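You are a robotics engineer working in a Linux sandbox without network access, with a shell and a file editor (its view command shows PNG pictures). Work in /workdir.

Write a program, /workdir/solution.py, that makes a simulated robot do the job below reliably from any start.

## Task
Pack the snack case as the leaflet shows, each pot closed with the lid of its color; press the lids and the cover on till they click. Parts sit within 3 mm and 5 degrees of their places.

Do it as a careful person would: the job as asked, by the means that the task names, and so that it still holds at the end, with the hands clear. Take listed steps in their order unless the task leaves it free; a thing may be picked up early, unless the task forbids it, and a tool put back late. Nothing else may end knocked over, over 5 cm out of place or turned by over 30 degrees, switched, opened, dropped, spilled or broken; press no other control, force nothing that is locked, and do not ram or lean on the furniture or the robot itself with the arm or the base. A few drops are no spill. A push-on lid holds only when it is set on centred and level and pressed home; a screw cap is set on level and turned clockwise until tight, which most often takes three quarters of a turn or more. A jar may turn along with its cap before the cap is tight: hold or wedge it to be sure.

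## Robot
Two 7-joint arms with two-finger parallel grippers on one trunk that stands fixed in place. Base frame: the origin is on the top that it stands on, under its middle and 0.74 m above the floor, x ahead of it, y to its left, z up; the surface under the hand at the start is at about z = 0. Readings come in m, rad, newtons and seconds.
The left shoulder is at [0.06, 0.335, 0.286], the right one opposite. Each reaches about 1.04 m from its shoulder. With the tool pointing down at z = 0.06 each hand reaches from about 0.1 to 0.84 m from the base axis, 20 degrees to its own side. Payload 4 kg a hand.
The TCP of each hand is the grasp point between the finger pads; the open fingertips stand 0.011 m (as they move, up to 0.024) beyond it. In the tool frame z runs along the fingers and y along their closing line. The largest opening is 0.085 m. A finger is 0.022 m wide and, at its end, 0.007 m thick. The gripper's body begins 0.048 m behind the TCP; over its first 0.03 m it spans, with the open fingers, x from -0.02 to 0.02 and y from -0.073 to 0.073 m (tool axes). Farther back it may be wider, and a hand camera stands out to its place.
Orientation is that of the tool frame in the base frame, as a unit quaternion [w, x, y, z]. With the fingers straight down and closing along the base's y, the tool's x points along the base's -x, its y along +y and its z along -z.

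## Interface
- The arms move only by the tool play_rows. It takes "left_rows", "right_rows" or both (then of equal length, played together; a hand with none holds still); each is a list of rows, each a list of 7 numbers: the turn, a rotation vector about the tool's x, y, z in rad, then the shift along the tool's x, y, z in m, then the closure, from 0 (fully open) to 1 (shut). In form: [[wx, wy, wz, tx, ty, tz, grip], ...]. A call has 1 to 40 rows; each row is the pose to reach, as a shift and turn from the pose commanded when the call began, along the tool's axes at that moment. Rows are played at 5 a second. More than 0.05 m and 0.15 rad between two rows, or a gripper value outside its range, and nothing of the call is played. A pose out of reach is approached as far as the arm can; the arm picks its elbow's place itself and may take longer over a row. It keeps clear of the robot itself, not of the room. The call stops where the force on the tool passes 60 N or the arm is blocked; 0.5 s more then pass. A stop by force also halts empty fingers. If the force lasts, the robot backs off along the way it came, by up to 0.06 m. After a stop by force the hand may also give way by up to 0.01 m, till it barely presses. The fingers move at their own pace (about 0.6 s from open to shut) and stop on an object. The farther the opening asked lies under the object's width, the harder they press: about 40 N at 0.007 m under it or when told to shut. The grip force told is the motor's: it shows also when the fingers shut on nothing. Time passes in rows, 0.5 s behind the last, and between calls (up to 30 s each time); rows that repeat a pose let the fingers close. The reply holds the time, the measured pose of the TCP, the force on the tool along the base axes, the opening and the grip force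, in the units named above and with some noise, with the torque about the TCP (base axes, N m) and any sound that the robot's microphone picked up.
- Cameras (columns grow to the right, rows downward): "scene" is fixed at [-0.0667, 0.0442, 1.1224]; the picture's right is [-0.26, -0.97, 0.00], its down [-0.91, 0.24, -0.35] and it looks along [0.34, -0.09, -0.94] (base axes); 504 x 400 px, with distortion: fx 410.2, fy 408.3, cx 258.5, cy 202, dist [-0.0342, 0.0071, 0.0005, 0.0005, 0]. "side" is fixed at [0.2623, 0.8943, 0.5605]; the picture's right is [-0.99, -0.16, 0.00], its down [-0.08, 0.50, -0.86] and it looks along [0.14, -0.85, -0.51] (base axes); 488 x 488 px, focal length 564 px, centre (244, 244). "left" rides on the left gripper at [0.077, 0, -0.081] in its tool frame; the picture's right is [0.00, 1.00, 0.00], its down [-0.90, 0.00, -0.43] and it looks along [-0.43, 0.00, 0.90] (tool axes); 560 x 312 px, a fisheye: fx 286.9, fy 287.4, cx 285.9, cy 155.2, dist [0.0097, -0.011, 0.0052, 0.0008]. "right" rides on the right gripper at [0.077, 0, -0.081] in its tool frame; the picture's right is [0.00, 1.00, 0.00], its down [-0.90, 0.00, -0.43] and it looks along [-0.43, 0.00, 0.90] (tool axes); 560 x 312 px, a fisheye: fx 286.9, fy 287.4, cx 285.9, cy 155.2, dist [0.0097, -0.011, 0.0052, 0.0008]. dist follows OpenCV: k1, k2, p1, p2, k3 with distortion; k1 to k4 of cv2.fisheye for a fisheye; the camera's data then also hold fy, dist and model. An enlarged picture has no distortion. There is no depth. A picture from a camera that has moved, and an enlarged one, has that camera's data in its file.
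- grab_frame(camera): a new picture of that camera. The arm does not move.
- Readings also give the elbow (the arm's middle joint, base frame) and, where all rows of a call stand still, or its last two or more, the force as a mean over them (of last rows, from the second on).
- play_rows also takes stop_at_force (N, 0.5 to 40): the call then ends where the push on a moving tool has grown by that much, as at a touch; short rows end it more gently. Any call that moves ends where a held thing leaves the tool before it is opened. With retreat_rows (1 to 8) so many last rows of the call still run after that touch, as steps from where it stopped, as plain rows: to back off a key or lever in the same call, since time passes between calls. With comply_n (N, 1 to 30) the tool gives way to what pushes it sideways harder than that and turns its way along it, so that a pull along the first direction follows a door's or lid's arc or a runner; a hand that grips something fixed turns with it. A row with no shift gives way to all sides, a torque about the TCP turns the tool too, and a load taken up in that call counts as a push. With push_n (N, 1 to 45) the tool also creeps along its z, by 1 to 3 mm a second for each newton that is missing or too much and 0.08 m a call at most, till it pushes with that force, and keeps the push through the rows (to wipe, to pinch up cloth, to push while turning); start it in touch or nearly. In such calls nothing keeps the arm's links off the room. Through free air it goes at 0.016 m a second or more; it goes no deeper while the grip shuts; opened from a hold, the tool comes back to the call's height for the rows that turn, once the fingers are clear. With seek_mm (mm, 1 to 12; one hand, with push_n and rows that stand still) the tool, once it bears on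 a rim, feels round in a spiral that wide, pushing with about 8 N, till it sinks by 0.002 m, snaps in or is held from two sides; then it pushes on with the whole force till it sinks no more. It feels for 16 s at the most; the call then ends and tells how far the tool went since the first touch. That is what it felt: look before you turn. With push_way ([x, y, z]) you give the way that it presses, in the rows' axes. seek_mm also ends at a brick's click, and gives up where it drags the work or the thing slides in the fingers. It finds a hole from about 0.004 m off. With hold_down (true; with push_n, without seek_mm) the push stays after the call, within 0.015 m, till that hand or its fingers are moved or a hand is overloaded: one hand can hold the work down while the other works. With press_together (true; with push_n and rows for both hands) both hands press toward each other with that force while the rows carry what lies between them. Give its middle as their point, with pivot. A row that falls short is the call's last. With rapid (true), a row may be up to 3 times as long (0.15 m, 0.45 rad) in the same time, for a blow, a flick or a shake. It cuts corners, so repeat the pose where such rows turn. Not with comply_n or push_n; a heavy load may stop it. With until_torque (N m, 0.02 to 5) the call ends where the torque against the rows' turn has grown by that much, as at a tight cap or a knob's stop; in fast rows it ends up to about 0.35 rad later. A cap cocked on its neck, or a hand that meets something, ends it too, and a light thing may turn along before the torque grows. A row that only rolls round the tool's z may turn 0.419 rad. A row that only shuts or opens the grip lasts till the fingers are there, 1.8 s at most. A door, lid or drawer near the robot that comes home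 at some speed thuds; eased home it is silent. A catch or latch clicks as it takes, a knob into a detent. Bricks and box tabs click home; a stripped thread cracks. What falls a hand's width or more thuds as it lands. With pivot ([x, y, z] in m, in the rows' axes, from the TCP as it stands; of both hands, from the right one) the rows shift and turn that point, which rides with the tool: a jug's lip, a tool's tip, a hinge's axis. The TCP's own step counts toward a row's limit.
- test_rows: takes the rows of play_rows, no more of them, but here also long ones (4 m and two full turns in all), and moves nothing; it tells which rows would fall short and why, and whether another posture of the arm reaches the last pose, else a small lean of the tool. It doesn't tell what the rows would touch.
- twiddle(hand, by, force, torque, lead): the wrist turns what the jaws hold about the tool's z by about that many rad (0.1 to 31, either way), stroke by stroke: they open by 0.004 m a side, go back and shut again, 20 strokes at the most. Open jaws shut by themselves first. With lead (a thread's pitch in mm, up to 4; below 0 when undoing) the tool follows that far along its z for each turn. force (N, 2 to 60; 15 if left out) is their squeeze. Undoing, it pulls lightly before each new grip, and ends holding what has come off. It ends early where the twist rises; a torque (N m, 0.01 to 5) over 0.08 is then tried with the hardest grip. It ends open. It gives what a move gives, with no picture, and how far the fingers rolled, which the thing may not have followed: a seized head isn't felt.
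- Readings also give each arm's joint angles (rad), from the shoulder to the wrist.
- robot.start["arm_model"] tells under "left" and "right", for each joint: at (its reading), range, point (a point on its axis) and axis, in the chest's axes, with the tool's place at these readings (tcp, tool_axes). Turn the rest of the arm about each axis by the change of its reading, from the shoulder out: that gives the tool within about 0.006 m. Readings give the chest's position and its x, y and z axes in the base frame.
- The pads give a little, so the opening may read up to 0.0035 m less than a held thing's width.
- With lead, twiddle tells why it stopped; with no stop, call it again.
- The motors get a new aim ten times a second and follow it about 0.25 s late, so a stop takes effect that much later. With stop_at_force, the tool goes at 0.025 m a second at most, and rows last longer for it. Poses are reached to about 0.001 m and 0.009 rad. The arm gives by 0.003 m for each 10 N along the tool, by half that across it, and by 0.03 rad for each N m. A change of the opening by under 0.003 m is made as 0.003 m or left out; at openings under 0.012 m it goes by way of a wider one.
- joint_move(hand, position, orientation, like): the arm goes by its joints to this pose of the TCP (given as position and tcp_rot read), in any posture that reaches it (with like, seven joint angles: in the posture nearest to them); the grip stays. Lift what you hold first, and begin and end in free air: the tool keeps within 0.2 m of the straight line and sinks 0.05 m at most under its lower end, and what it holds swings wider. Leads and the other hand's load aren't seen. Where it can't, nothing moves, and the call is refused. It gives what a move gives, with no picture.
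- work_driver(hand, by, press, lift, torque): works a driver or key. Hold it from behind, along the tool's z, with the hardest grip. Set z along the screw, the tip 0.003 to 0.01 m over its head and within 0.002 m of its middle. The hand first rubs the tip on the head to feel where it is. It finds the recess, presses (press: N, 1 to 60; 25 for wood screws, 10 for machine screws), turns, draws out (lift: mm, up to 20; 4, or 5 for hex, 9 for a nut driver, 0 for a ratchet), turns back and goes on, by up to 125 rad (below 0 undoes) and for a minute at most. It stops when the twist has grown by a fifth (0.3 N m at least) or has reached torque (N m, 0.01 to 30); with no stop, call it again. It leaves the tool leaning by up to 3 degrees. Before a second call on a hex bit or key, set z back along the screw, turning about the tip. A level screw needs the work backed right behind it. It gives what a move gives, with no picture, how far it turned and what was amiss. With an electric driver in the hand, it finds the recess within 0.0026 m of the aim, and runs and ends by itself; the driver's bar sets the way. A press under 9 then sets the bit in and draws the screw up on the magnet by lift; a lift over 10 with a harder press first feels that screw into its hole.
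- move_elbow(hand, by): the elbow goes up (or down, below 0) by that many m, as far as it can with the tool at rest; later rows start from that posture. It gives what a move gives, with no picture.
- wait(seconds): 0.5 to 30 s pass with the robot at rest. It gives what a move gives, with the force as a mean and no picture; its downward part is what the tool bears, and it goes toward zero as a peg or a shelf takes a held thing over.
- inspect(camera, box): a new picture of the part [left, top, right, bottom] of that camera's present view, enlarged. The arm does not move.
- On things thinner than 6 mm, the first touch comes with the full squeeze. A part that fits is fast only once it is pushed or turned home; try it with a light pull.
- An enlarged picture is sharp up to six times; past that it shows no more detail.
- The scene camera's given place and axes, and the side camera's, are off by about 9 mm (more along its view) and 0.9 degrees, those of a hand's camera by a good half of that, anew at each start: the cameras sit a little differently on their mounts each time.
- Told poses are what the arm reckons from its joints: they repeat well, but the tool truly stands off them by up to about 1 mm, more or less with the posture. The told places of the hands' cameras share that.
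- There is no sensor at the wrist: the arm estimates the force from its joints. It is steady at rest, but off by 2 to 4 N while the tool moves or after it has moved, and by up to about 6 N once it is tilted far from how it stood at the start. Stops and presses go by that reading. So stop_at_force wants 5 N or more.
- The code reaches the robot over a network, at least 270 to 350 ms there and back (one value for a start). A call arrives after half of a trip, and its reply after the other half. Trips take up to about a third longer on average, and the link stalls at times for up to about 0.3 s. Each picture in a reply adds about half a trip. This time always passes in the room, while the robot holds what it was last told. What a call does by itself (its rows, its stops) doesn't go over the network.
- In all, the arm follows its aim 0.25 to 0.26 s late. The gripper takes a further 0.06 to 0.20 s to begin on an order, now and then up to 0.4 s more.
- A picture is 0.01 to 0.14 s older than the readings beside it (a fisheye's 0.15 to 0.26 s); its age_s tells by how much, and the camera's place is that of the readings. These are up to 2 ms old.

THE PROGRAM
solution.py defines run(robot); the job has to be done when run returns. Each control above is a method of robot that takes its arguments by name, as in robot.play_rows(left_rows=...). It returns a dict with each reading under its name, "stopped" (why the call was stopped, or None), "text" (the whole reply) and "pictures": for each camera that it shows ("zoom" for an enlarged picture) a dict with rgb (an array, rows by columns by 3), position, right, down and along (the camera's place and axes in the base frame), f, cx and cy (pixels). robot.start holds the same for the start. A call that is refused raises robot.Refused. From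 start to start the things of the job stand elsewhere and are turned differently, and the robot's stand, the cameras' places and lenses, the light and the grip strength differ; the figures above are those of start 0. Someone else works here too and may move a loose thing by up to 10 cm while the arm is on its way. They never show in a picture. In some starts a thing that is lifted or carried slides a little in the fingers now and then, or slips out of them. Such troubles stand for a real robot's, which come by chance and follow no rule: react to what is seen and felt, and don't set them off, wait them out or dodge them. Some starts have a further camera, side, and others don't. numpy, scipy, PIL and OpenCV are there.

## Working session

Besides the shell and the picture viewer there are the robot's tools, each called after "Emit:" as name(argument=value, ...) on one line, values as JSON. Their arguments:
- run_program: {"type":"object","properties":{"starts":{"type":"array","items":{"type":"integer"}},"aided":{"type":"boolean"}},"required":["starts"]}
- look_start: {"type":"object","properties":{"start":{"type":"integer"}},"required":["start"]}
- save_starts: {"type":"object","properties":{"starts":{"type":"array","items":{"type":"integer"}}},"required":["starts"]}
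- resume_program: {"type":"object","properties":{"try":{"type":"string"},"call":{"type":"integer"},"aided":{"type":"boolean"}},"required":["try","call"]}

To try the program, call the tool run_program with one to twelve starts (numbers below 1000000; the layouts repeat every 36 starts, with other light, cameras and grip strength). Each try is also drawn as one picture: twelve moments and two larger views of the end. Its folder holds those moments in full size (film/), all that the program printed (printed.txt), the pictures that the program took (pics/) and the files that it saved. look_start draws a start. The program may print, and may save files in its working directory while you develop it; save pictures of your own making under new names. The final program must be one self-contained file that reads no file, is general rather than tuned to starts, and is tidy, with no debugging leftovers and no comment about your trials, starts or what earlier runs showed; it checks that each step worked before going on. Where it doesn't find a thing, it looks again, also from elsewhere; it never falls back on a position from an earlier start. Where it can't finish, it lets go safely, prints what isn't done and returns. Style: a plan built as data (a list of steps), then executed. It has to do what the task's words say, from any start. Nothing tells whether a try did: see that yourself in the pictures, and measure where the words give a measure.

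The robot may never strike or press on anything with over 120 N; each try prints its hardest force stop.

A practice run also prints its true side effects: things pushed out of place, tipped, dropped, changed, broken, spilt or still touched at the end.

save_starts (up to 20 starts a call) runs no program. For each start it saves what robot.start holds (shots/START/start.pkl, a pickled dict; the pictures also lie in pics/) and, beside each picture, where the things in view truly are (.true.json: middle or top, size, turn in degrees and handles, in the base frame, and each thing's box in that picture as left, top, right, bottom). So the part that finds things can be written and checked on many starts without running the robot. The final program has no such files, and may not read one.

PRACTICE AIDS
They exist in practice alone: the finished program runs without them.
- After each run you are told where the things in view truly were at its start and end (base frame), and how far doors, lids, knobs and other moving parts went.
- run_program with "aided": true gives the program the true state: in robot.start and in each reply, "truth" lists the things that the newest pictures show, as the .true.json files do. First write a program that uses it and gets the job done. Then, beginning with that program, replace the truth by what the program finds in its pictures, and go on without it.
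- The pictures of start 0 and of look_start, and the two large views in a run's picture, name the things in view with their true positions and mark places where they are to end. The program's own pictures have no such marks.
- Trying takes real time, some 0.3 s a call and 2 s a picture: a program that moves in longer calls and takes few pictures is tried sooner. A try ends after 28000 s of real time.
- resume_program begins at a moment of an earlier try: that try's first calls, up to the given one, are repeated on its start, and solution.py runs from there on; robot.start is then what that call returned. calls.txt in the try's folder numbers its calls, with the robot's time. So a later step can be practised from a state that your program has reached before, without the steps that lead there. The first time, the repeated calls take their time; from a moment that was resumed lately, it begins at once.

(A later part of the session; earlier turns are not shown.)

```bash
cd /workdir; cat src/a_base.py src/b_vision.py
```

```text
"""Pack the snack case as its leaflet shows.

The plan is a list of steps.  For each step a part is found by its colours, measured
by fitting its outline in the hand cameras, gripped, measured again in the fingers,
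set into its seat by feel, and checked in a last picture.

Poses are 4 x 4 matrices in the base frame.  A thing's origin is the middle of its
underside, with x along its long side.  Lengths are in metres, angles in radians.
"""
import contextlib
import functools
import itertools
import math
from dataclasses import dataclass

import cv2
import numpy as np
from scipy import linalg, ndimage
from scipy.spatial.transform import Rotation

# ---------------------------------------------------------------------------------
# The things and the plan
# ---------------------------------------------------------------------------------


@dataclass(frozen=True)
class Thing:
    name: str
    kind: str
    size: tuple
    colour: str
    rounding: float = 0.0   # of its edges


CASE = Thing("snack case", "case", (0.246, 0.166, 0.056), "teal", 0.001)
TRAYS = [Thing("snack tray", "tray", (0.28, 0.28, 0.012), "white", 0.002),
         Thing("divider tray", "tray", (0.28, 0.32, 0.012), "white", 0.002)]
RACK = Thing("rack", "rack", (0.14, 0.11, 0.025), "brown")
LEAFLET = Thing("leaflet", "leaflet", (0.42, 0.153, 0.265), "white")
COVER = Thing("cover", "cover", (0.253, 0.173, 0.030), "teal", 0.003)
LONG_DIVIDER = Thing("long divider", "divider", (0.238, 0.003, 0.042), "orange")
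SHORT_DIVIDERS = [Thing(f"{order} short divider", "divider", (0.158, 0.003, 0.042), "orange")
                  for order in ("first", "second")]
POTS = {colour: Thing(f"{colour} pot", "pot", (0.042, 0.042, 0.036), colour)
        for colour in ("blue", "yellow", "red")}
LIDS = {colour: Thing(f"{colour} lid", "lid", (0.049, 0.049, 0.011), colour) for colour in POTS}
OAT_BITE = Thing("oat bite pack", "pack", (0.054, 0.030, 0.020), "brown", 0.0025)
CRACKERS = Thing("cracker pack", "pack", (0.046, 0.042, 0.030), "cream", 0.0025)
RAISINS = Thing("raisin box", "pack", (0.050, 0.036, 0.022), "purple", 0.0006)
DIVIDERS = [LONG_DIVIDER, *SHORT_DIVIDERS]
SMALL_THINGS = [*POTS.values(), *LIDS.values(), OAT_BITE, CRACKERS, RAISINS]

WALL = 0.003
FLOOR = 0.006        # inside of the case
TRAY_FLOOR = 0.005
RACK_FLOOR = 0.009
CELL = 0.08         # from one short divider to the other
COLUMN, ROW = 0.0804, 0.0404    # from the middle of the case to the middles of the cells
LID_SEAT = 0.029     # underside of a closed lid over the underside of its pot
COVER_SEAT = 0.048   # underside of the closed cover over the underside of the case
LOOSE = 0.002        # a lid or the cover lies this much higher before it clicks
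HANDLE = (0.060, 0.016, 0.018)


@dataclass(frozen=True)
class Step:
    """Put a thing on its support: x runs to the robot's right, y away from the label."""
    thing: Thing
    support: Thing
    seat: tuple
    turn: float = 0.0
    clicks: bool = False


PLAN = [
    Step(LONG_DIVIDER, CASE, (0, 0, FLOOR)),
    Step(SHORT_DIVIDERS[0], CASE, (-CELL / 2, 0, FLOOR), math.pi / 2),
    Step(SHORT_DIVIDERS[1], CASE, (CELL / 2, 0, FLOOR), math.pi / 2),
    Step(POTS["blue"], CASE, (COLUMN, ROW, FLOOR)),
    Step(POTS["yellow"], CASE, (0, -ROW, FLOOR)),
    Step(POTS["red"], CASE, (-COLUMN, ROW, FLOOR)),
    Step(LIDS["blue"], POTS["blue"], (0, 0, LID_SEAT), clicks=True),
    Step(LIDS["yellow"], POTS["yellow"], (0, 0, LID_SEAT), clicks=True),
    Step(LIDS["red"], POTS["red"], (0, 0, LID_SEAT), clicks=True),
    Step(OAT_BITE, CASE, (COLUMN, -ROW, FLOOR)),
    Step(CRACKERS, CASE, (0, ROW, FLOOR)),
    Step(RAISINS, CASE, (-COLUMN, -ROW, FLOOR)),
    Step(COVER, CASE, (0, 0, COVER_SEAT), clicks=True),
]


class Setback(Exception):
    """A move or a check went wrong; the step may be tried again."""


class NotFound(Setback):
    """A search of the whole table was in vain."""


# ---------------------------------------------------------------------------------
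# Poses
# ---------------------------------------------------------------------------------

UP = np.array([0.0, 0.0, 1.0])


def pose(position=(0, 0, 0), turn=(0, 0, 0)):
    """A pose from a position and a rotation vector."""
    matrix = np.eye(4)
    matrix[:3, :3] = cv2.Rodrigues(np.asarray(turn, float))[0]
    matrix[:3, 3] = position
    return matrix


def upright(position, yaw=0.0):
    return pose(position, (0, 0, yaw))


def tool_pose(position, yaw=0.0, lean=0.0):
    """Fingers down, the camera trailing the heading `yaw`; a lean over 0 raises the camera."""
    return upright(position, yaw) @ pose(turn=(0, math.pi + lean, 0))


def tool_angles(tool):
    """The yaw and lean of a tool pose."""
    return math.atan2(-tool[0, 1], tool[1, 1]), math.atan2(tool[2, 0], -tool[2, 2])


def shifted(matrix, shift):
    return pose(shift) @ matrix


def inverse(matrix):
    return np.linalg.inv(matrix)


def apply(matrix, points):
    """Points moved by a pose, or by each of a stack of poses."""
    return np.asarray(points) @ np.swapaxes(matrix[..., :3, :3], -1, -2) + matrix[..., None, :3, 3]


def yaw_of(matrix):
    return math.atan2(matrix[1, 0], matrix[0, 0])


def tilt_of(matrix):
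    return math.acos(np.clip(matrix[2, 2], -1, 1))


def is_upright(matrix):
    return tilt_of(matrix) < 0.01


def turn_of(matrix):
    return Rotation.from_matrix(matrix[:3, :3]).as_rotvec()


def wrap(angle, period=2 * math.pi):
    return (angle + period / 2) % period - period / 2


def distance(one, other):
    """The level distance between two poses."""
    return float(np.linalg.norm(one[:2, 3] - other[:2, 3]))


def same_pose(one, other, shift, turn):
    between = inverse(one) @ other
    return np.linalg.norm(between[:3, 3]) < shift and np.linalg.norm(turn_of(between)) < turn


def turn_between(one, other):
    """The shortest turn from one unit vector to another."""
    return unit(np.cross(one, other)) * math.acos(np.clip(np.dot(one, other), -1, 1))


def turned(matrix, turn, pivot):
    """A pose turned about a point, both given in its own frame."""
    return matrix @ pose(pivot, turn) @ pose(-np.asarray(pivot))


def unit(vectors):
    return vectors / np.maximum(np.linalg.norm(vectors, axis=-1, keepdims=True), 1e-12)


# ---------------------------------------------------------------------------------
# Pictures
# ---------------------------------------------------------------------------------

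# hue and its half range in degrees, least saturation
COLOURS = {"teal": (176, 20, 0.20), "orange": (27, 12, 0.50), "red": (0, 14, 0.30),
           "yellow": (51, 11, 0.36), "blue": (215, 17, 0.20), "purple": (285, 30, 0.18),
           "brown": (23, 9, 0.42), "green": (100, 36, 0.12), "cream": (56, 14, 0.11)}
WHITE_LEVEL = 0.72


def ramp(values, edge, width):
    """Rises from 0 to 1 around an edge."""
    return np.clip((values - edge) / width + 0.5, 0, 1)


def likeness(rgb, colour):
    """How much each pixel of a white-balanced picture is of a colour, from 0 to 1."""
    hue, saturation, value = np.moveaxis(cv2.cvtColor(rgb, cv2.COLOR_RGB2HSV), -1, 0)
    if colour == "white":
        return ramp(-saturation, -0.13, 0.06) * ramp(value, 0.42, 0.15)
    middle, half_range, least = COLOURS[colour]
    like = (ramp(-np.abs(wrap(hue - middle, 360)), -half_range, half_range / 2)
            * ramp(saturation, least, 0.12) * ramp(value, 0.11, 0.06))
    if colour == "cream":   # paler than yellow, and printed in green
        return np.minimum(like * ramp(-saturation, -0.33, 0.08) + likeness(rgb, "green"), 1)
    return like


def white_balance(pictures):
    """The gains that make the pale, bright things in a camera's pictures white."""
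    pixels = np.vstack([picture["rgb"][::3, ::3].reshape(-1, 3) for picture in pictures]) / 255
    paleness = pixels.min(1) / np.maximum(pixels.max(1), 1e-3)
    bright = pixels.min(1) > np.quantile(pixels.min(1), 0.8)
    return WHITE_LEVEL / np.median(pixels[bright & (paleness >= np.median(paleness[bright]))], axis=0)


def camera_pose(picture):
    axes = np.transpose([picture[key] for key in ("right", "down", "along", "position")])
    return np.vstack([axes, [0, 0, 0, 1]])


class View:
    """A hand camera's picture, with the blocks (pose, half sizes) that stood in its sight."""

    def __init__(self, picture, mount, gains, blocks):
        self.told = camera_pose(picture)
        self.camera = self.told @ mount
        self.focal = np.array([picture["f"], picture.get("fy", picture["f"])])
        self.centre = np.array([picture["cx"], picture["cy"]]) - 0.5
        self.fisheye = picture["dist"] if picture.get("model") == "fisheye" else None
        self.rgb = np.float32(np.minimum(picture["rgb"] * gains / 255, 1))
        self.blocks = blocks

    @property
    def eye(self):
        return self.camera[:3, 3]

    def project(self, points):
        rays = (points - self.eye) @ self.camera[:3, :3]
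        if self.fisheye is None:
            return rays[..., :2] / np.maximum(rays[..., 2:], 1e-6) * self.focal + self.centre
        angle = np.minimum(np.arctan2(np.linalg.norm(rays[..., :2], axis=-1), rays[..., 2]), 1.4)
        radius = angle * np.polyval([*self.fisheye[::-1], 1], angle ** 2)
        return unit(rays[..., :2]) * radius[..., None] * self.focal + self.centre

    def colours(self, points):
        """The colours at which a grid of points is seen."""
        return cv2.remap(self.rgb, np.float32(self.project(points)), None, cv2.INTER_LINEAR,
                         borderMode=cv2.BORDER_REPLICATE)

    def sees(self, points, blocks=()):
        """Which points lie in the picture with no block before them."""
        pixels = self.project(points)
        seen = np.all((pixels > 4) & (pixels < np.array(self.rgb.shape[1::-1]) - 5), axis=-1)
        seen[seen] = in_sight(self.eye, points[seen], [*self.blocks, *blocks])
        return seen

    def share_of(self, thing, where, blocks):
        """How much of a thing's outline is in sight."""
        seen = self.sees(outline(thing, where, self.eye)[0], blocks)
        return seen.sum() / max(len(seen), 1)


def in_sight(eye, points, blocks):
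    """Which points have no block between them and the eye."""
    clear = np.ones(len(points), bool)
    for where, half in blocks:
        start = (eye - where[:3, 3]) @ where[:3, :3]
        rays = (points - eye) @ where[:3, :3] + 1e-12
        sides = np.array([(-half - start) / rays, (half - start) / rays])
        enter, leave = sides.min(0).max(-1), sides.max(0).min(-1)
        clear &= (enter > leave) | (leave < 0) | (enter > 0.985)
    return clear


def finger_blocks(tool, opening):
    """The fingers and their links."""
    inner, tip = opening / 2, tip_reach(opening)
    links = [((inner + 0.007, tip), (inner + 0.007, tip - 0.04), 0.012, 0.0075),
             ((inner + 0.006, tip - 0.038), (0.075, -0.076), 0.013, 0.009),
             ((inner + 0.007, tip - 0.04), (0.014, -0.08), 0.019, 0.007)]
    blocks = []
    for (start, end, half_x, half_y), side in itertools.product(links, (-1, 1)):
        start, end = (np.array([0, side * y, z]) for y, z in (start, end))
        where = pose((start + end) / 2, (-math.atan2(*(end - start)[1:]), 0, 0))
        blocks.append((tool @ where, np.array([half_x, half_y, np.linalg.norm(end - start) / 2])))
    return blocks


def body_blocks(tool):
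    """A hand's body and its camera."""
    return [(tool @ pose((0, 0, -0.19)), np.array([0.045, 0.045, 0.14])),
            (tool @ pose((0.07, 0, -0.12)), np.array([0.035, 0.05, 0.05]))]


def parts_of(thing):
    """The boxes that a thing is made of: the middle and the half sizes of each."""
    half_x, half_y, half_z = np.array(thing.size) / 2
    if thing.kind in ("case", "tray"):
        wall = WALL / 2 if thing.kind == "case" else WALL
        return [part for side in (-1, 1) for part in (
            ((0, side * (half_y - wall), half_z), (half_x, wall, half_z)),
            ((side * (half_x - wall), 0, half_z), (wall, half_y, half_z)))]
    if thing is RACK:
        return [((side * (half_x - 0.01), 0, half_z), (0.01, half_y, half_z)) for side in (-1, 1)]
    if thing is COVER:
        return [((0, 0, 2 * half_z - HANDLE[2] / 2), np.array(HANDLE) / 2)]
    return [((0, 0, half_z), (half_x, half_y, half_z))]


def blocks_of(thing, where):
    """What hides other things; the cover is clear but for its handle."""
    if thing.kind == "leaflet":
        return [(where @ pose((0, 0, thing.size[2] / 2), (math.atan2(*thing.size[:0:-1]), 0, 0)),
                 np.array([thing.size[0], math.hypot(*thing.size[1:]), 0.004]) / 2)]
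    if is_round(thing):
        half = np.array(thing.size) / 2 * (0.93, 0.4, 1)
        return [(where @ upright((0, 0, half[2]), turn), half) for turn in np.arange(4) * math.pi / 4]
    return [(where @ pose(middle), np.array(half)) for middle, half in parts_of(thing)]


# ---------------------------------------------------------------------------------
# Outlines
# ---------------------------------------------------------------------------------

# Round things by their sections (radius, height), and the inner edges of their rims.
SECTIONS = {"pot": [(0, 0), (0.019, 0), (0.0211, 0.036), (0, 0.036)],
            "lid": [(0, 0), (0.0245, 0), (0.0246, 0.0101), (0.0232, 0.011), (0, 0.011)]}
INNER_RIMS = {"pot": (0.0194, 0.036, 1), "lid": (0.0215, 0, -1)}
CASE_CORNER = 0.008
GRAZING = 0.3   # glossy faces seen at a flatter angle mirror what lies behind them


def is_round(thing):
    return thing.kind in SECTIONS


def box_edges(where, half, rounding, margin=0.0):
    """Points along a box's edges, each with its tangent and the normals of its two faces."""
    for axis, *signs in itertools.product(range(3), (-1, 1), (-1, 1)):
        tangent, *normals = np.roll(np.eye(3), -axis, axis=0) * np.array([1, *signs])[:, None]
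        span = half[axis] - 2 * rounding - margin
        count = int(np.clip(span / 0.001, 1, 30 + 60 * span))
        for share in (2 * np.arange(count) + 1) / count - 1:
            point = sum(normals) * (half - rounding) + share * span * tangent
            yield [apply(where, [point])[0], *(np.array([tangent, *normals]) @ where[:3, :3].T)]


@functools.lru_cache(maxsize=None)
def edges_of(thing):
    """Points on a thing's edges, their tangents, and the normals of the faces that meet there."""
    half = np.array(thing.size) / 2
    edges = []
    if is_round(thing):
        section = np.array([(radius, 0, height) for radius, height in SECTIONS[thing.kind]])
        normals = unit(np.cross((0, 1, 0), np.diff(section, axis=0)))
        radius, height, facing = INNER_RIMS[thing.kind]
        corners = [*zip(section[1:-1], normals[:-1], normals[1:]), ((radius, 0, height), facing * UP, facing * UP)]
        for (point, one, other), turn in itertools.product(corners, np.arange(48) * math.pi / 24):
            edges.append(apply(upright((0, 0, 0), turn), [point, (0, 1, 0), one, other]))
    elif thing.kind == "case":
        rim = [(point, tangent, one + other - UP) for point, tangent, one, other
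< truncated lines 369-544 >
... 3 * width)
            if edges is not None:
                offsets, suits = edges.match(np.zeros(len(edges.points)), width)
                slopes = np.c_[edges.slopes(where[:3, 3])[:, [0, 1, 5]],
                               -edges.slopes(view.eye) @ np.kron(np.eye(2), view.camera[:3, :3])]
                weighted = slopes.T * edges.certainty(suits ** 2, width)
                normal, side = normal + weighted @ slopes, side + weighted @ offsets
        amounts = amounts + np.linalg.solve(normal, side)
        where = shifted(case @ upright((0, 0, 0), amounts[2]), (*amounts[:2], 0))
        mount = pose(amounts[3:6], amounts[6:])
        for view in views:
            view.camera = view.told @ mount
    return mount, where


# ---------------------------------------------------------------------------------
# Finding
# ---------------------------------------------------------------------------------

POST_BLOCKS = [(pose((-0.008, 0, 0.093)), np.array([0.086, 0.024, 0.013])),
               (pose((0, 0, 0.025)), np.array([0.04, 0.04, 0.025]))]
MAP_STEP = 0.005
MAP = np.stack(np.meshgrid(np.arange(-0.2, 0.75, MAP_STEP), np.arange(-0.8, 0.8, MAP_STEP), [0.0]), -1)[:, :, 0]


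def outside(thing, where, points):
    """How far points lie outside a thing's footprint; below 0 within it."""
    level = upright(where[:3, 3], yaw_of(where))
    return (np.abs(apply(inverse(level), points)[..., :2]) - np.array(thing.size[:2]) / 2).max(-1)


def floor_at(world, point):
    """The height of the table or the tray under a point."""
    return TRAY_FLOOR * any(outside(tray, world[tray], [point])[0] < 0 for tray in TRAYS if tray in world)


def resting_heights(thing, world, point):
    """The heights at which a thing may stand at a point."""
    if thing.kind in ("case", "tray"):
        return [0.0]
    if outside(CASE, world[CASE], [point])[0] < 0:
        return {"lid": [FLOOR, FLOOR + LID_SEAT + LOOSE], "cover": [COVER_SEAT + LOOSE]}.get(thing.kind, [FLOOR])
    return [RACK_FLOOR if thing.kind == "divider" else floor_at(world, point)]


def blocks_in(world, *but):
    return POST_BLOCKS + [block for thing, where in world.items() if thing not in but and thing.kind != "tray"
                          for block in blocks_of(thing, where)]


def colour_map(thing, views, world, lift):
    """For each place so high over the table, how well the views agree that it has a thing's colour."""
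    points = MAP + UP * (lift + {"cover": 0.028, "tray": 0.008}.get(thing.kind, 0.7 * thing.size[2] + 0.003))
    blocks = blocks_in(world, thing)
    votes, sight = np.zeros(MAP.shape[:2]), np.full(MAP.shape[:2], 1e-6)
    for view in views:
        weight = view.sees(points, blocks) / np.sum((points - view.eye) ** 2, axis=-1)
        votes += weight * likeness(view.colours(points), thing.colour)
        sight += weight
    for other, where in world.items():
        if thing is COVER and other is CASE:
            votes[outside(other, where, MAP) < 0.06] = 0
        elif lift:
            continue
        elif other.kind == "divider" and thing.colour in ("brown", "orange"):
            votes[outside(other, where, MAP) < (0.025 if where[2, 3] > FLOOR + 0.001 else 0.004)] = 0
        elif other is RACK and thing.kind == "divider":
            continue
        elif other.kind not in ("case", "cover", "pot") and (other.kind == "tray") == (thing.kind == "tray"):
            votes[outside(other, where, MAP) < 0.008] = 0
    return votes / sight


def colour_spots(thing, views, world, area, lift=0.0):
    """Sightings within an area of the map where a patch of colour has the thing's shape, the best first."""
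    share = colour_map(thing, views, world, lift)
    half = np.maximum(HANDLE[:2] if thing.kind == "cover" else thing.size[:2], 0.012) / 2
    span = math.ceil((np.linalg.norm(half) + 0.015) / MAP_STEP)
    cells = np.stack(np.meshgrid(*[np.arange(-span, span + 1) * MAP_STEP] * 2, [0.0]), -1)[:, :, 0]
    count = 1 if thing.kind in (*SECTIONS, "pack") else round(half[0] / 0.002)
    yaws = np.arange(count) * math.pi / count - math.pi
    matches = []
    for yaw in yaws:
        beyond = (np.abs(apply(upright((0, 0, 0), -yaw), cells)[..., :2]) - half).max(-1)
        within = ramp(-beyond, 0, MAP_STEP)
        around = (beyond > MAP_STEP) & (beyond < 3 * MAP_STEP)
        matches.append(cv2.filter2D(share, -1, within / within.sum() - 0.5 * around / around.sum(),
                                    borderType=cv2.BORDER_CONSTANT))
    best, turned = np.max(matches, axis=0) * area, yaws[np.argmax(matches, axis=0)]
    peaks = (best == ndimage.maximum_filter(best, 7)) & (best > 0.02)
    order = np.argsort(-best[peaks])[:6 if thing.kind == "pack" else 3]
    return [Sighting(upright(spot + UP * lift, yaw), match, 0)
            for spot, yaw, match in zip(MAP[peaks][order], turned[peaks][order], best[peaks][order])]


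def patches(thing, views, world, area):
    """The likeliest patches of a fallen thing's colour, on the table or on top of the case."""
    on_the_case = area & (outside(CASE, world[CASE], MAP) < 0.01) if CASE in world else False
    found = colour_spots(thing, views, world, area) + colour_spots(thing, views, world, on_the_case, lift=0.04)
    return sorted(found, key=lambda patch: -patch.score)[:4]


def print_match(pack, views, where):
    """How well the lightness of a pack's top follows its print, from -1 to 1: a band along -y, the name, a plain head."""
    rows = np.linspace(-0.44, 0.44, 23)
    pattern = np.interp(rows, (-0.29, -0.21, -0.12, 0.0, 0.12), (1.4, -0.6, 0.7, 0.7, -1.0))
    pattern = (pattern - pattern.mean()) / pattern.std() * (-1 if pack is CRACKERS else 1)
    points = apply(where, np.stack(np.meshgrid(np.linspace(-0.36, 0.36, 12), rows, [1.0]), -1)[:, :, 0] * pack.size)
    patches = [cv2.cvtColor(view.colours(points), cv2.COLOR_RGB2Lab)[..., 0] for view in views
               if view.sees(points).mean() > 0.7 and unit(view.eye - where[:3, 3]) @ where[:3, 2] > GRAZING]
    return max([np.mean(pattern * patch.mean(1)) / math.hypot(patch.std(), 8.0) for patch in patches] or [0])


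def read_print(pack, views, sighting):
    """Turn a pack's pose to suit its print; without its print it scores nothing."""
    ways = [sighting.where @ upright((0, 0, 0), turn) for turn in (0, math.pi)]
    matches = [print_match(pack, views, where) for where in ways]
    return Sighting(ways[np.argmax(matches)], sighting.score * ramp(max(matches), 0.4, 0.4), sighting.points)


def ends_share(divider, views, where, blocks):
    """How much the barer end of a divider has its colour; this tells the long one from the short ones."""
    along = np.outer((-1, 1), np.linspace(0.3, 0.46, 8)) * divider.size[0]
    ends = apply(where, along[..., None] * (1, 0, 0) + UP * 0.8 * divider.size[2])
    seen = np.array([view.sees(ends, blocks) for view in views])
    own = np.array([likeness(view.colours(ends), divider.colour) for view in views])
    return np.min((own * seen).sum((0, 2)) / np.maximum(seen.sum((0, 2)), 1))


def candidates(thing, views, world, area=True):
    """Upright poses in which the views might show a thing, the best first."""
    blocks = blocks_in(world, thing)
    turns = np.arange(6) * math.pi / 6 if thing.kind == "pack" else [0.0]
    turn_spread = 0 if is_round(thing) else 0.3 if thing.kind in ("pack", "cover") else 0.06
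    found = []
    for spot in colour_spots(thing, views, world, area):
        place = spot.where[:3, 3]
        for height, turn in itertools.product(resting_heights(thing, world, place), turns):
            guess = spot.where @ upright(UP * height, turn)
            near = sorted((view for view in views if view.share_of(thing, guess, blocks) > 0.3),
                          key=lambda view: np.linalg.norm(view.eye - place))[:4]
            sighting = fit(thing, near, guess, (0.02, 0.02, 0, 0, 0, turn_spread), blocks)
            if near and thing.kind not in ("case", "tray"):
                sighting.score *= ramp(max(view.share_of(thing, sighting.where, blocks) for view in near), 0.65, 0.3)
            if thing.kind == "divider":
                sighting.score *= ramp(ends_share(thing, views, sighting.where, blocks), 0.2, 0.4)
            found.append(read_print(thing, near, sighting) if thing.kind == "pack" else sighting)
    return sorted(found, key=lambda sighting: -sighting.score)


# ---------------------------------------------------------------------------------
# Things that may have fallen over
# ---------------------------------------------------------------------------------

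UNSEEN_PRINT = 0.62     # a face that matches a pack's print less well is not its top


def corners_of(thing, where):
    return apply(where, np.array(list(itertools.product((-0.5, 0.5), (-0.5, 0.5), (0, 1)))) * thing.size)


def attitudes(thing, yaw):
    """Turns that come near to each way in which a thing may lie, but for half turns that keep its shape."""
    faces, yaws, (roll, pitch) = np.diag((1, 1, 0)) * math.pi / 2, np.arange(6) * math.pi / 6, (0.52, 0.52)
    if thing.kind == "divider":
        faces, yaws, pitch = faces[::2], [0], 0.15
    elif thing.kind == "cover":
        faces, roll, pitch = faces[2:], 0.25, 0.25
    slants = [(0, 0, 0), (roll, 0, 0), (-roll, 0, 0), (0, pitch, 0), (0, -pitch, 0)]
    found = []
    for slant, face, turn in itertools.product(slants, faces, yaws):
        attitude = upright((0, 0, 0), yaw + turn) @ pose(turn=slant) @ pose(turn=face)
        if not (is_round(thing) and any(abs(attitude[:3, 2] @ other[:3, 2]) > 0.97 for other in found)):
            found.append(attitude)
    return found + [attitude @ pose(turn=(math.pi, 0, 0)) for attitude in found if thing.kind == "pot"]


def fit_freely(thing, views, guess, shift, blocks):
    """Fit a thing's outline with all its shifts and turns."""
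    turn = min(18 * shift, 0.25)
    swing = turn * min(1, 0.065 / (HANDLE if thing is COVER else thing.size)[0])
    return fit(thing, views, guess, (shift, shift, shift, turn, swing, swing), blocks, guess[:3, :3])


def rim_match(thing, views, where, blocks):
    """How well the inner rim of a pot or a lid shows."""
    edges = joined(trace(view, thing, where, 0.002, blocks) for view in views)
    if edges is None:
        return 0.0
    on_rim = np.isclose(np.linalg.norm(apply(inverse(where), edges.points)[:, :2], axis=1), INNER_RIMS[thing.kind][0])
    return edges.match(np.zeros(len(on_rim)), 0.0006)[1][on_rim].sum() / max(on_rim.sum(), 10)


def shows_filling(pot, views, where):
    """Whether what would be a pot's bottom is seen to have another colour than the pot."""
    bottom = apply(where, [[(x, y, 0) for x in (-0.008, 0, 0.008)] for y in (-0.008, 0, 0.008)])
    facing = [view for view in views if apply(inverse(where), [view.eye])[0, 2] < -0.08]
    return max((likeness(view.colours(bottom), pot.colour).mean() for view in facing), default=1) < 0.3


def colour_share(thing, views, where):
    """How much of a thing's picture, away from its outline, has its colour."""
    core = np.stack(np.meshgrid(*[np.linspace(-0.3, 0.3, 5)] * 3), -1).reshape(5, 25, 3) + UP / 2
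    points = apply(where, core * thing.size)
    shares = np.concatenate([likeness(view.colours(points), thing.colour)[view.sees(points)] for view in views])
    return shares.sum() / max(len(shares), 1)


def notch_contrast(divider, view, where):
    """How clearly the notches show: in the long divider's upper edge, in a short one's lower edge."""
    places, heights = ((-CELL / 2, CELL / 2), (0.027, 0.038)) if divider is LONG_DIVIDER else ((0,), (0.004, 0.015))
    face = math.copysign(divider.size[1] / 2, apply(inverse(where), [view.eye])[0, 1])
    lines = apply(where, [[(x + aside, face, z) for aside in np.linspace(-0.006, 0.006, 13)]
                          for x in places for z in np.linspace(*heights, 5)])
    lab = cv2.cvtColor(view.colours(lines), cv2.COLOR_RGB2Lab).mean(0)
    return np.linalg.norm(lab - np.median(lab, axis=0), axis=1).max() * view.sees(lines).mean()


def right_way_round(thing, views, sighting, blocks):
    """Of a sighting and its half turns, the one that the rim, the print or the notches bear out."""
    def evidence(way):
        if thing.kind == "pot" and shows_filling(thing, views, way.where):
            return 0.0
        if is_round(thing):
            return way.score + 0.8 * rim_match(thing, views, way.where, blocks)
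        if thing.kind == "pack":
            return print_match(thing, views, way.where) or UNSEEN_PRINT
        return sum(notch_contrast(thing, view, way.where) for view in views) * (1 + 2 * (way.where[2, 2] > 0.9))

    half_turns = math.pi * np.eye(3)[:{"pack": 3, "cover": 0}.get(thing.kind, 1)]
    ways = [Sighting(turned(sighting.where, turn, UP * thing.size[2] / 2), 0, 0) for turn in half_turns]
    for shift in (0.004, 0.002) if is_round(thing) else (0.001,):
        ways = [fit_freely(thing, views, way.where, shift, blocks) for way in ways]
    return max(sighting, *ways, key=evidence) if ways else sighting


def levelled(thing, views, where, world):
    """The pose set upright, and down on what it stands on, if it is nearly so or has nothing to lean on."""
    solids = np.vstack([solids_of(other, place) for other, place in world.items() if other is not thing])
    if tilt_of(where) > (0.3 if clearance(load_balls(thing, where), [np.eye(4)], solids)[0] > 0.003 else 0.1):
        return where
    x, y, z = middle_of(thing, where) - UP * thing.size[2] / 2
    height = min(resting_heights(thing, world, (x, y, 0)), key=lambda height: abs(height - z))
    where = upright((x, y, height if abs(height - z) < 0.004 else z), yaw_of(where))
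    return fit(thing, views, where, (0.002, 0.002, 0, 0, 0, 0.02), blocks_in(world, thing)).where


def lying_anyhow(thing, views, world, spots, heights, hints=()):
    """The best sighting of a thing that lies in any way near one of the spots, its lowest point at one of the heights."""
    def worth(sighting):
        colour = 0.85 + colour_share(thing, views, sighting.where) if thing.kind == "pack" else 1
        return sighting.score * colour * min(1, sighting.points / 160)

    blocks, found = blocks_in(world, thing), list(hints)
    for spot, height in itertools.product(spots, heights):
        for attitude in attitudes(thing, yaw_of(spot)):
            corners = corners_of(thing, attitude)
            guess = shifted(attitude, (*(spot[:2, 3] - corners.mean(0)[:2]), height - corners[:, 2].min()))
            found.append(fit_freely(thing, views, guess, 0.014, blocks))
    for count, shift in ((16, 0.008), (8, 0.004), (4, 0.002)):
        found = sorted(found, key=worth)[-count:]
        found += [fit_freely(thing, views, sighting.where, shift, blocks) for sighting in found]
    best = right_way_round(thing, views, max(found, key=worth), blocks)
    where = levelled(thing, views, best.where, world)
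    return Sighting(where, worth(best) + 0.03 * is_upright(where), best.points)
```

```bash
cd /workdir; cat src/e_scene.py; ls runs | tail -14
```

```text
# ---------------------------------------------------------------------------------
# Knowing where things are
# ---------------------------------------------------------------------------------

LOOKOUTS = [(0.36, 0.58), (0.43, 0.35), (0.38, 0.10)]     # of the left hand; the right one's are mirrored
SEARCH_SPOTS = [(x, side * y) for x, y in ((0.4, 0.0), (0.2, 0.15), (0.4, 0.3), (0.15, 0.45), (0.6, 0.4), (0.35, 0.6))
                for side in (1, -1)]
SEEN, FOUND, SURE = 0.18, 0.24, 0.31    # least scores of a thing: where it is expected, elsewhere, lying anyhow
SOLID = prism(radius=2.0, top=0.08)     # stands for all low things that are not found yet


class Scene:
    """The two arms, and where their cameras have seen the things."""

    def __init__(self, robot):
        self.arms = [Arm(robot, hand) for hand in SHOULDERS]
        self.world = {}
        self.missing = {}   # things that are gone, with the places where they were last

    def other(self, arm):
        return self.arms[arm is self.arms[0]]

    def solids(self, *but):
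        return np.vstack([solids_of(thing, where) for thing, where in self.world.items() if thing not in but]
                         or [SOLID])

    def obstacles(self, arm):
        """All that an arm has to keep clear of on its way."""
        return np.vstack([self.solids(), ROBOT_SOLIDS, SIDE_WALL, self.other(arm).solids()])

    def contents(self):
        """The things in and on the case, with their poses in its frame."""
        case = self.world[CASE]
        return {thing: inverse(case) @ where for thing, where in self.world.items()
                if thing.kind in STYLES and outside(CASE, case, where[None, :3, 3])[0] < 0}

    def move_case(self, where):
        self.world.update({thing: where @ place for thing, place in self.contents().items()})
        self.world[CASE] = where

    def park(self, arm):
        """Bring an arm out of the way; the other one goes first if it bars the way."""
        if distance(arm.tool, arm.rest) > 0.02:
            other = self.other(arm)
            if not other.load and not arm.route(arm.rest, self.obstacles(arm)):
                other.travel(other.rest, self.obstacles(other))
            arm.travel(arm.rest, self.obstacles(arm))

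    def doubt(self, thing):
        """Have a thing looked for anew before the work goes on."""
        self.missing[thing] = self.world[thing] if thing is CASE else self.world.pop(thing)

    def lose(self, thing):
        self.doubt(thing)
        raise Setback(f"the {thing.name} is not where it was")

    def go_to_best(self, arm, tools, costs, above=0.0):
        """Bring a hand to, or over, the easiest of some tool poses; returns that pose or None."""
        solids = self.obstacles(arm)
        costs = costs + ease(arm.hand, tools, hand_balls(max(arm.opening, arm.width)), solids)
        for tool in tools[np.argsort(costs)[:min(40, np.isfinite(costs).sum())]]:
            path = arm.route(shifted(tool, UP * above), solids, then=[tool])
            if path:
                arm.follow(path)
                return tool
        return None

    def aim_camera(self, arm, target, span, lean, cost_of):
        """Bring a hand's camera to look at a point from about `span` away; tells whether it got there."""
        sight = unit(arm.camera[:3, 2] - 0.1 * arm.camera[:3, 1])
        ways = np.array(list(itertools.product(np.arange(24) * math.pi / 12, np.arange(-3, 4) * 0.15, (1, 1.2))))
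        tools = np.array([tool_pose(target, yaw, lean + off) @ pose(-arm.camera[:3, 3] - farther * span * sight)
                          for yaw, off, farther in ways])
        costs = np.linalg.norm(tools[:, :3, 3] - SHOULDERS[arm.hand], axis=1) + 2 * np.abs(ways[:, 1]) + ways[:, 2]
        if not arm.load:
            arm.opening = FULL_OPENING
        return self.go_to_best(arm, tools, 2 * costs + [cost_of(tool) for tool in tools]) is not None

    def look_over(self, spot, span=0.3, lean=-0.05, shun=()):
        """A view on a place by the hand on its side, from none of the headings to shun; or None."""
        def cost_of(tool):
            return sum(4 * math.exp(-(wrap(tool_angles(tool)[0] - heading) / 0.8) ** 2) for heading in shun)

        for arm in self.arms[::1 if spot[1] > 0 else -1]:
            self.park(self.other(arm))
            if self.aim_camera(arm, (*spot[:2], 0.02), span, lean, cost_of):
                return arm.look()
        return None

    def survey(self):
        """Look the table over with both hands, calibrate their cameras and find all things."""
        for arm in self.arms:
            arm.unwind()
        self.park(self.arms[1])
        views = []
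        for arm in self.arms:
            views += self.calibrated(arm, self.sweep(arm))
            self.park(arm)
        self.move_case(fit(CASE, views, self.world[CASE], (0.004, 0.004, 0, 0, 0, 0.02)).where)
        self.find_leaflet(views)
        for thing in DIVIDERS:
            self.find(thing, views)
        middle = np.mean([self.world[divider][:2, 3] for divider in DIVIDERS], axis=0)
        self.world[RACK] = upright((*middle, 0), yaw_of(self.world[LONG_DIVIDER]))
        self.spot(TRAYS[1], views, np.linalg.norm(MAP[..., :2] - middle, axis=-1) < 0.14)
        self.spot(TRAYS[0], views)
        for thing in [COVER, *SMALL_THINGS]:
            self.find(thing, views)

    def sweep(self, arm):
        """Views of a hand's side of the table."""
        shots = []
        for x, y in LOOKOUTS:
            arm.travel(tool_pose((x, arm.side * y, 0.27), -arm.side * math.pi / 2), self.obstacles(arm))
            shots.append((arm.picture(), finger_blocks(arm.tool, arm.width)))
        arm.gains = white_balance([picture for picture, _ in shots])
        return [View(picture, arm.mount, arm.gains, blocks) for picture, blocks in shots]

    def calibrated(self, arm, views):
        """The views and more from around the case, with the camera's true seat worked out from them."""
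        if CASE not in self.world:
            if not self.spot(CASE, views, least=0.05):
                self.search(CASE, SEARCH_SPOTS, views)
            self.find_leaflet(views)
        for spread in (0.08, 0.15, 0.3):
            around = self.circle_case(arm)
            self.spot(CASE, around, np.linalg.norm(MAP - self.world[CASE][:3, 3], axis=-1) < spread, least=0.02)
            arm.mount, self.world[CASE] = calibrate(views + around, self.world[CASE])
            if fit(CASE, views + around, self.world[CASE], (0.001, 0.001, 0, 0, 0, 0)).score > 2 * FOUND:
                return views + around
        raise Setback(f"the {arm.hand} camera's views of the case do not agree")

    def circle_case(self, arm):
        """Views of the case from over its middle, a quarter turn apart."""
        middle, views = self.world[CASE][:3, 3], []
        heading = math.atan2(*(middle - SHOULDERS[arm.hand])[1::-1])
        tools = [tool_pose(middle + 0.14 * UP, heading + (quarter + 0.5) * math.pi / 2) for quarter in range(4)]
        for index in np.argsort(posture(arm.hand, tools)[1])[::-1 if arm.twist > math.pi else 1]:
            path = arm.route(tools[index], self.obstacles(arm))
            if path:
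                arm.follow(path)
                views.append(arm.look())
        return views

    def find_leaflet(self, views):
        """The leaflet stands behind the case and faces the robot."""
        blocks = blocks_in(self.world, LEAFLET)
        where = upright(self.world[CASE][:3, 3] + (0.26, 0, 0), -math.pi / 2)
        for spread in (0.06, 0.015):
            where = fit(LEAFLET, views, where, (spread, spread, 0, 0, 0, spread), blocks).where
        self.world[LEAFLET] = where

    def spot(self, thing, views, area=True, least=FOUND):
        """Note the place of an upright thing if the views show it; of a loose part, two of them have to."""
        moved_along = self.contents() if thing is CASE and CASE in self.world else ()
        others = {other: where for other, where in self.world.items() if other not in moved_along}
        found = [one.where for one in candidates(thing, views, others, area) if one.score > least and one.points > 30]
        if not found or (thing.kind in STYLES and
                         sum(view.share_of(thing, found[0], blocks_in(others, thing)) > 0.6 for view in views) < 2):
            return False
        if thing is CASE and CASE in self.world:
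            self.move_case(found[0])
        self.world[thing] = found[0]
        return True

    def find(self, thing, views):
        """Find a thing that has not been touched; where the views leave a doubt, look again."""
        if not self.spot(thing, views):
            likeliest = [sighting.where[:2, 3] for sighting in candidates(thing, views, self.world)[:1]]
            self.search(thing, likeliest + SEARCH_SPOTS, views)

    def has_room(self, thing, where):
        """Whether a thing can lie at a pose without being sunk in the table or in something else."""
        core = np.array([[*middle_of(thing, where), min(thing.size) / 2 - (0.009 if thing.kind == "lid" else 0.004)]])
        if thing is COVER and tilt_of(where) > 0.5:
            return False
        return core[0, 2] > core[0, 3] and clearance(core, [np.eye(4)], self.solids(thing))[0] > 0

    def views_around(self, thing, where):
        """Views on a place from three sides; on a divider not from its ends."""
        views, headings = [], [yaw_of(where), yaw_of(where) + math.pi] if thing.kind == "divider" else []
        for _ in range(3):
            view = self.look_over(where[:3, 3], 0.3 if thing is CASE else 0.22, shun=headings)
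            if view and all(math.dist(view.eye, other.eye) > 0.03 for other in views):
                views.append(view)
                headings.append(math.atan2(*(where[:3, 3] - view.eye)[1::-1]))
        return views

    def make_out(self, thing, views, near, expected):
        """The pose in which the views show a thing near a place, or None; most likely it stands upright."""
        area = np.linalg.norm(MAP[..., :2] - near[:2, 3], axis=-1) < 0.13
        hints = candidates(thing, views, self.world, area)[:2]
        groups = [[]] if hints else []
        if thing in self.missing:
            groups += [[patch.where] for patch in patches(thing, views, self.world, area)]
        if expected:
            groups.append([shifted(near, (x, y, 0)) for x, y in itertools.product((0, -0.025, 0.025), repeat=2)])
        best = Sighting(None, SURE, 0)
        for spots in groups:
            gaps = gaps_between(np.zeros((1, 4)), spots or [near], self.solids()).min(1)
            heights = np.arange(0.005, min(self.solids()[gaps < thing.size[0] / 2, 6].max(initial=0.006), 0.06), 0.02)
            sighting = lying_anyhow(thing, views, self.world, spots, heights, hints)
            if sighting.score > best.score and self.has_room(thing, sighting.where):
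                best = sighting
                if best.score > SURE * (1.15 if is_upright(best.where) else 1.5):
                    break
        return best.where

    def examine(self, thing, where, expected):
        """Look closely at a place, and note how a thing lies there; tells whether it does."""
        for _ in range(2):
            views = self.views_around(thing, where)
            if thing is CASE or len(views) < 2:
                return self.spot(thing, views)
            self.measure_case(views[0], needed=False)
            looked_at, where = where, self.make_out(thing, views, where, expected)
            if where is None:
                return False
            if distance(where, looked_at) < 0.05:
                break
        self.world[thing] = where
        return True

    def search(self, thing, spots, views=()):
        """Look at one spot after the other, and examine ever fainter patches of a thing's colour, till it is found."""
        examined = []
        for spot, least in zip(spots, np.linspace(0.25, 0, len(spots))):
            views = [*views, *filter(None, [self.look_over(np.array(spot))])]
            if thing not in self.missing and self.spot(thing, views):
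                return
            others = {other: where for other, where in self.world.items() if other is not thing}
            for patch in patches(thing, views, others, True):
                if patch.score > least and all(distance(patch.where, other) > 0.05 for other in examined):
                    examined.append(patch.where)
                    if self.examine(thing, patch.where, expected=False):
                        return
        raise NotFound(f"the {thing.name} is nowhere to be seen")

    def find_missing(self):
        for thing, last in list(self.missing.items()):
            if not self.examine(thing, last, expected=True):
                self.search(thing, [last[:2, 3], *sorted(SEARCH_SPOTS, key=lambda spot: math.dist(spot, last[:2, 3]))])
            del self.missing[thing]

    def free_places(self, thing, near):
        """Places on the table or the snack tray with room for a thing, the nearest first."""
        spots = MAP[::6, ::6].reshape(-1, 3)
        spots = spots[(np.abs(spots[:, 0] - 0.4) < 0.13) & (np.abs(spots[:, 1]) < 0.6)]
        room = clearance(np.zeros((1, 4)), [pose(spot) for spot in spots], self.solids())
        for other in self.world.keys() & (CASE, TRAYS[1]):
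            room = np.minimum(room, outside(other, self.world[other], spots))
        costs = np.linalg.norm(spots - near, axis=1) + 30 * np.maximum(thing.size[0] / 2 + 0.045 - room, 0)
        return [spot + UP * floor_at(self.world, spot) for spot in spots[np.argsort(costs)[:40]]]

    def sight(self, thing, view, reach, blocks=(), turning=1.0):
        """Fit a thing near its known pose."""
        where = self.world[thing]
        turn = 0 if is_round(thing) and is_upright(where) else turning * min(0.3, 2 * reach / thing.size[0])
        return refit(thing, view, where, (reach, reach, 0, 0, 0, turn), [*blocks_in(self.world, thing), *blocks])

    def measure(self, thing, view, reach):
        """Renew the pose of a thing that has to be in view."""
        sighting = self.sight(thing, view, reach, turning=0.2 if thing is COVER and reach < 0.01 else 1.0)
        if sighting.score < SEEN:
            self.lose(thing)
        self.world[thing] = sighting.where

    def sight_case(self, view, blocks=(), height_spread=0.0):
        """Where a view shows the case, going also by the dividers in it; or None."""
        riders = [(thing, place) for thing, place in self.contents().items() if thing.kind == "divider"]
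        sighting = refit(CASE, view, self.world[CASE], (0.012, 0.012, height_spread, 0, 0, 0.06),
                         [*blocks_in(self.world), *blocks], riders=riders)
        return sighting.where if sighting.score > FOUND and sighting.points > 50 else None

    def measure_case(self, view, blocks=(), needed=True):
        where = self.sight_case(view, blocks)
        if where is not None:
            self.move_case(where)
        elif needed:
            self.lose(CASE)


032_start78
032_start83
033_start100
033_start101
033_start102
033_start103
033_start104
033_start105
033_start106
033_start107
033_start108
033_start109
033_start110
033_start111
```

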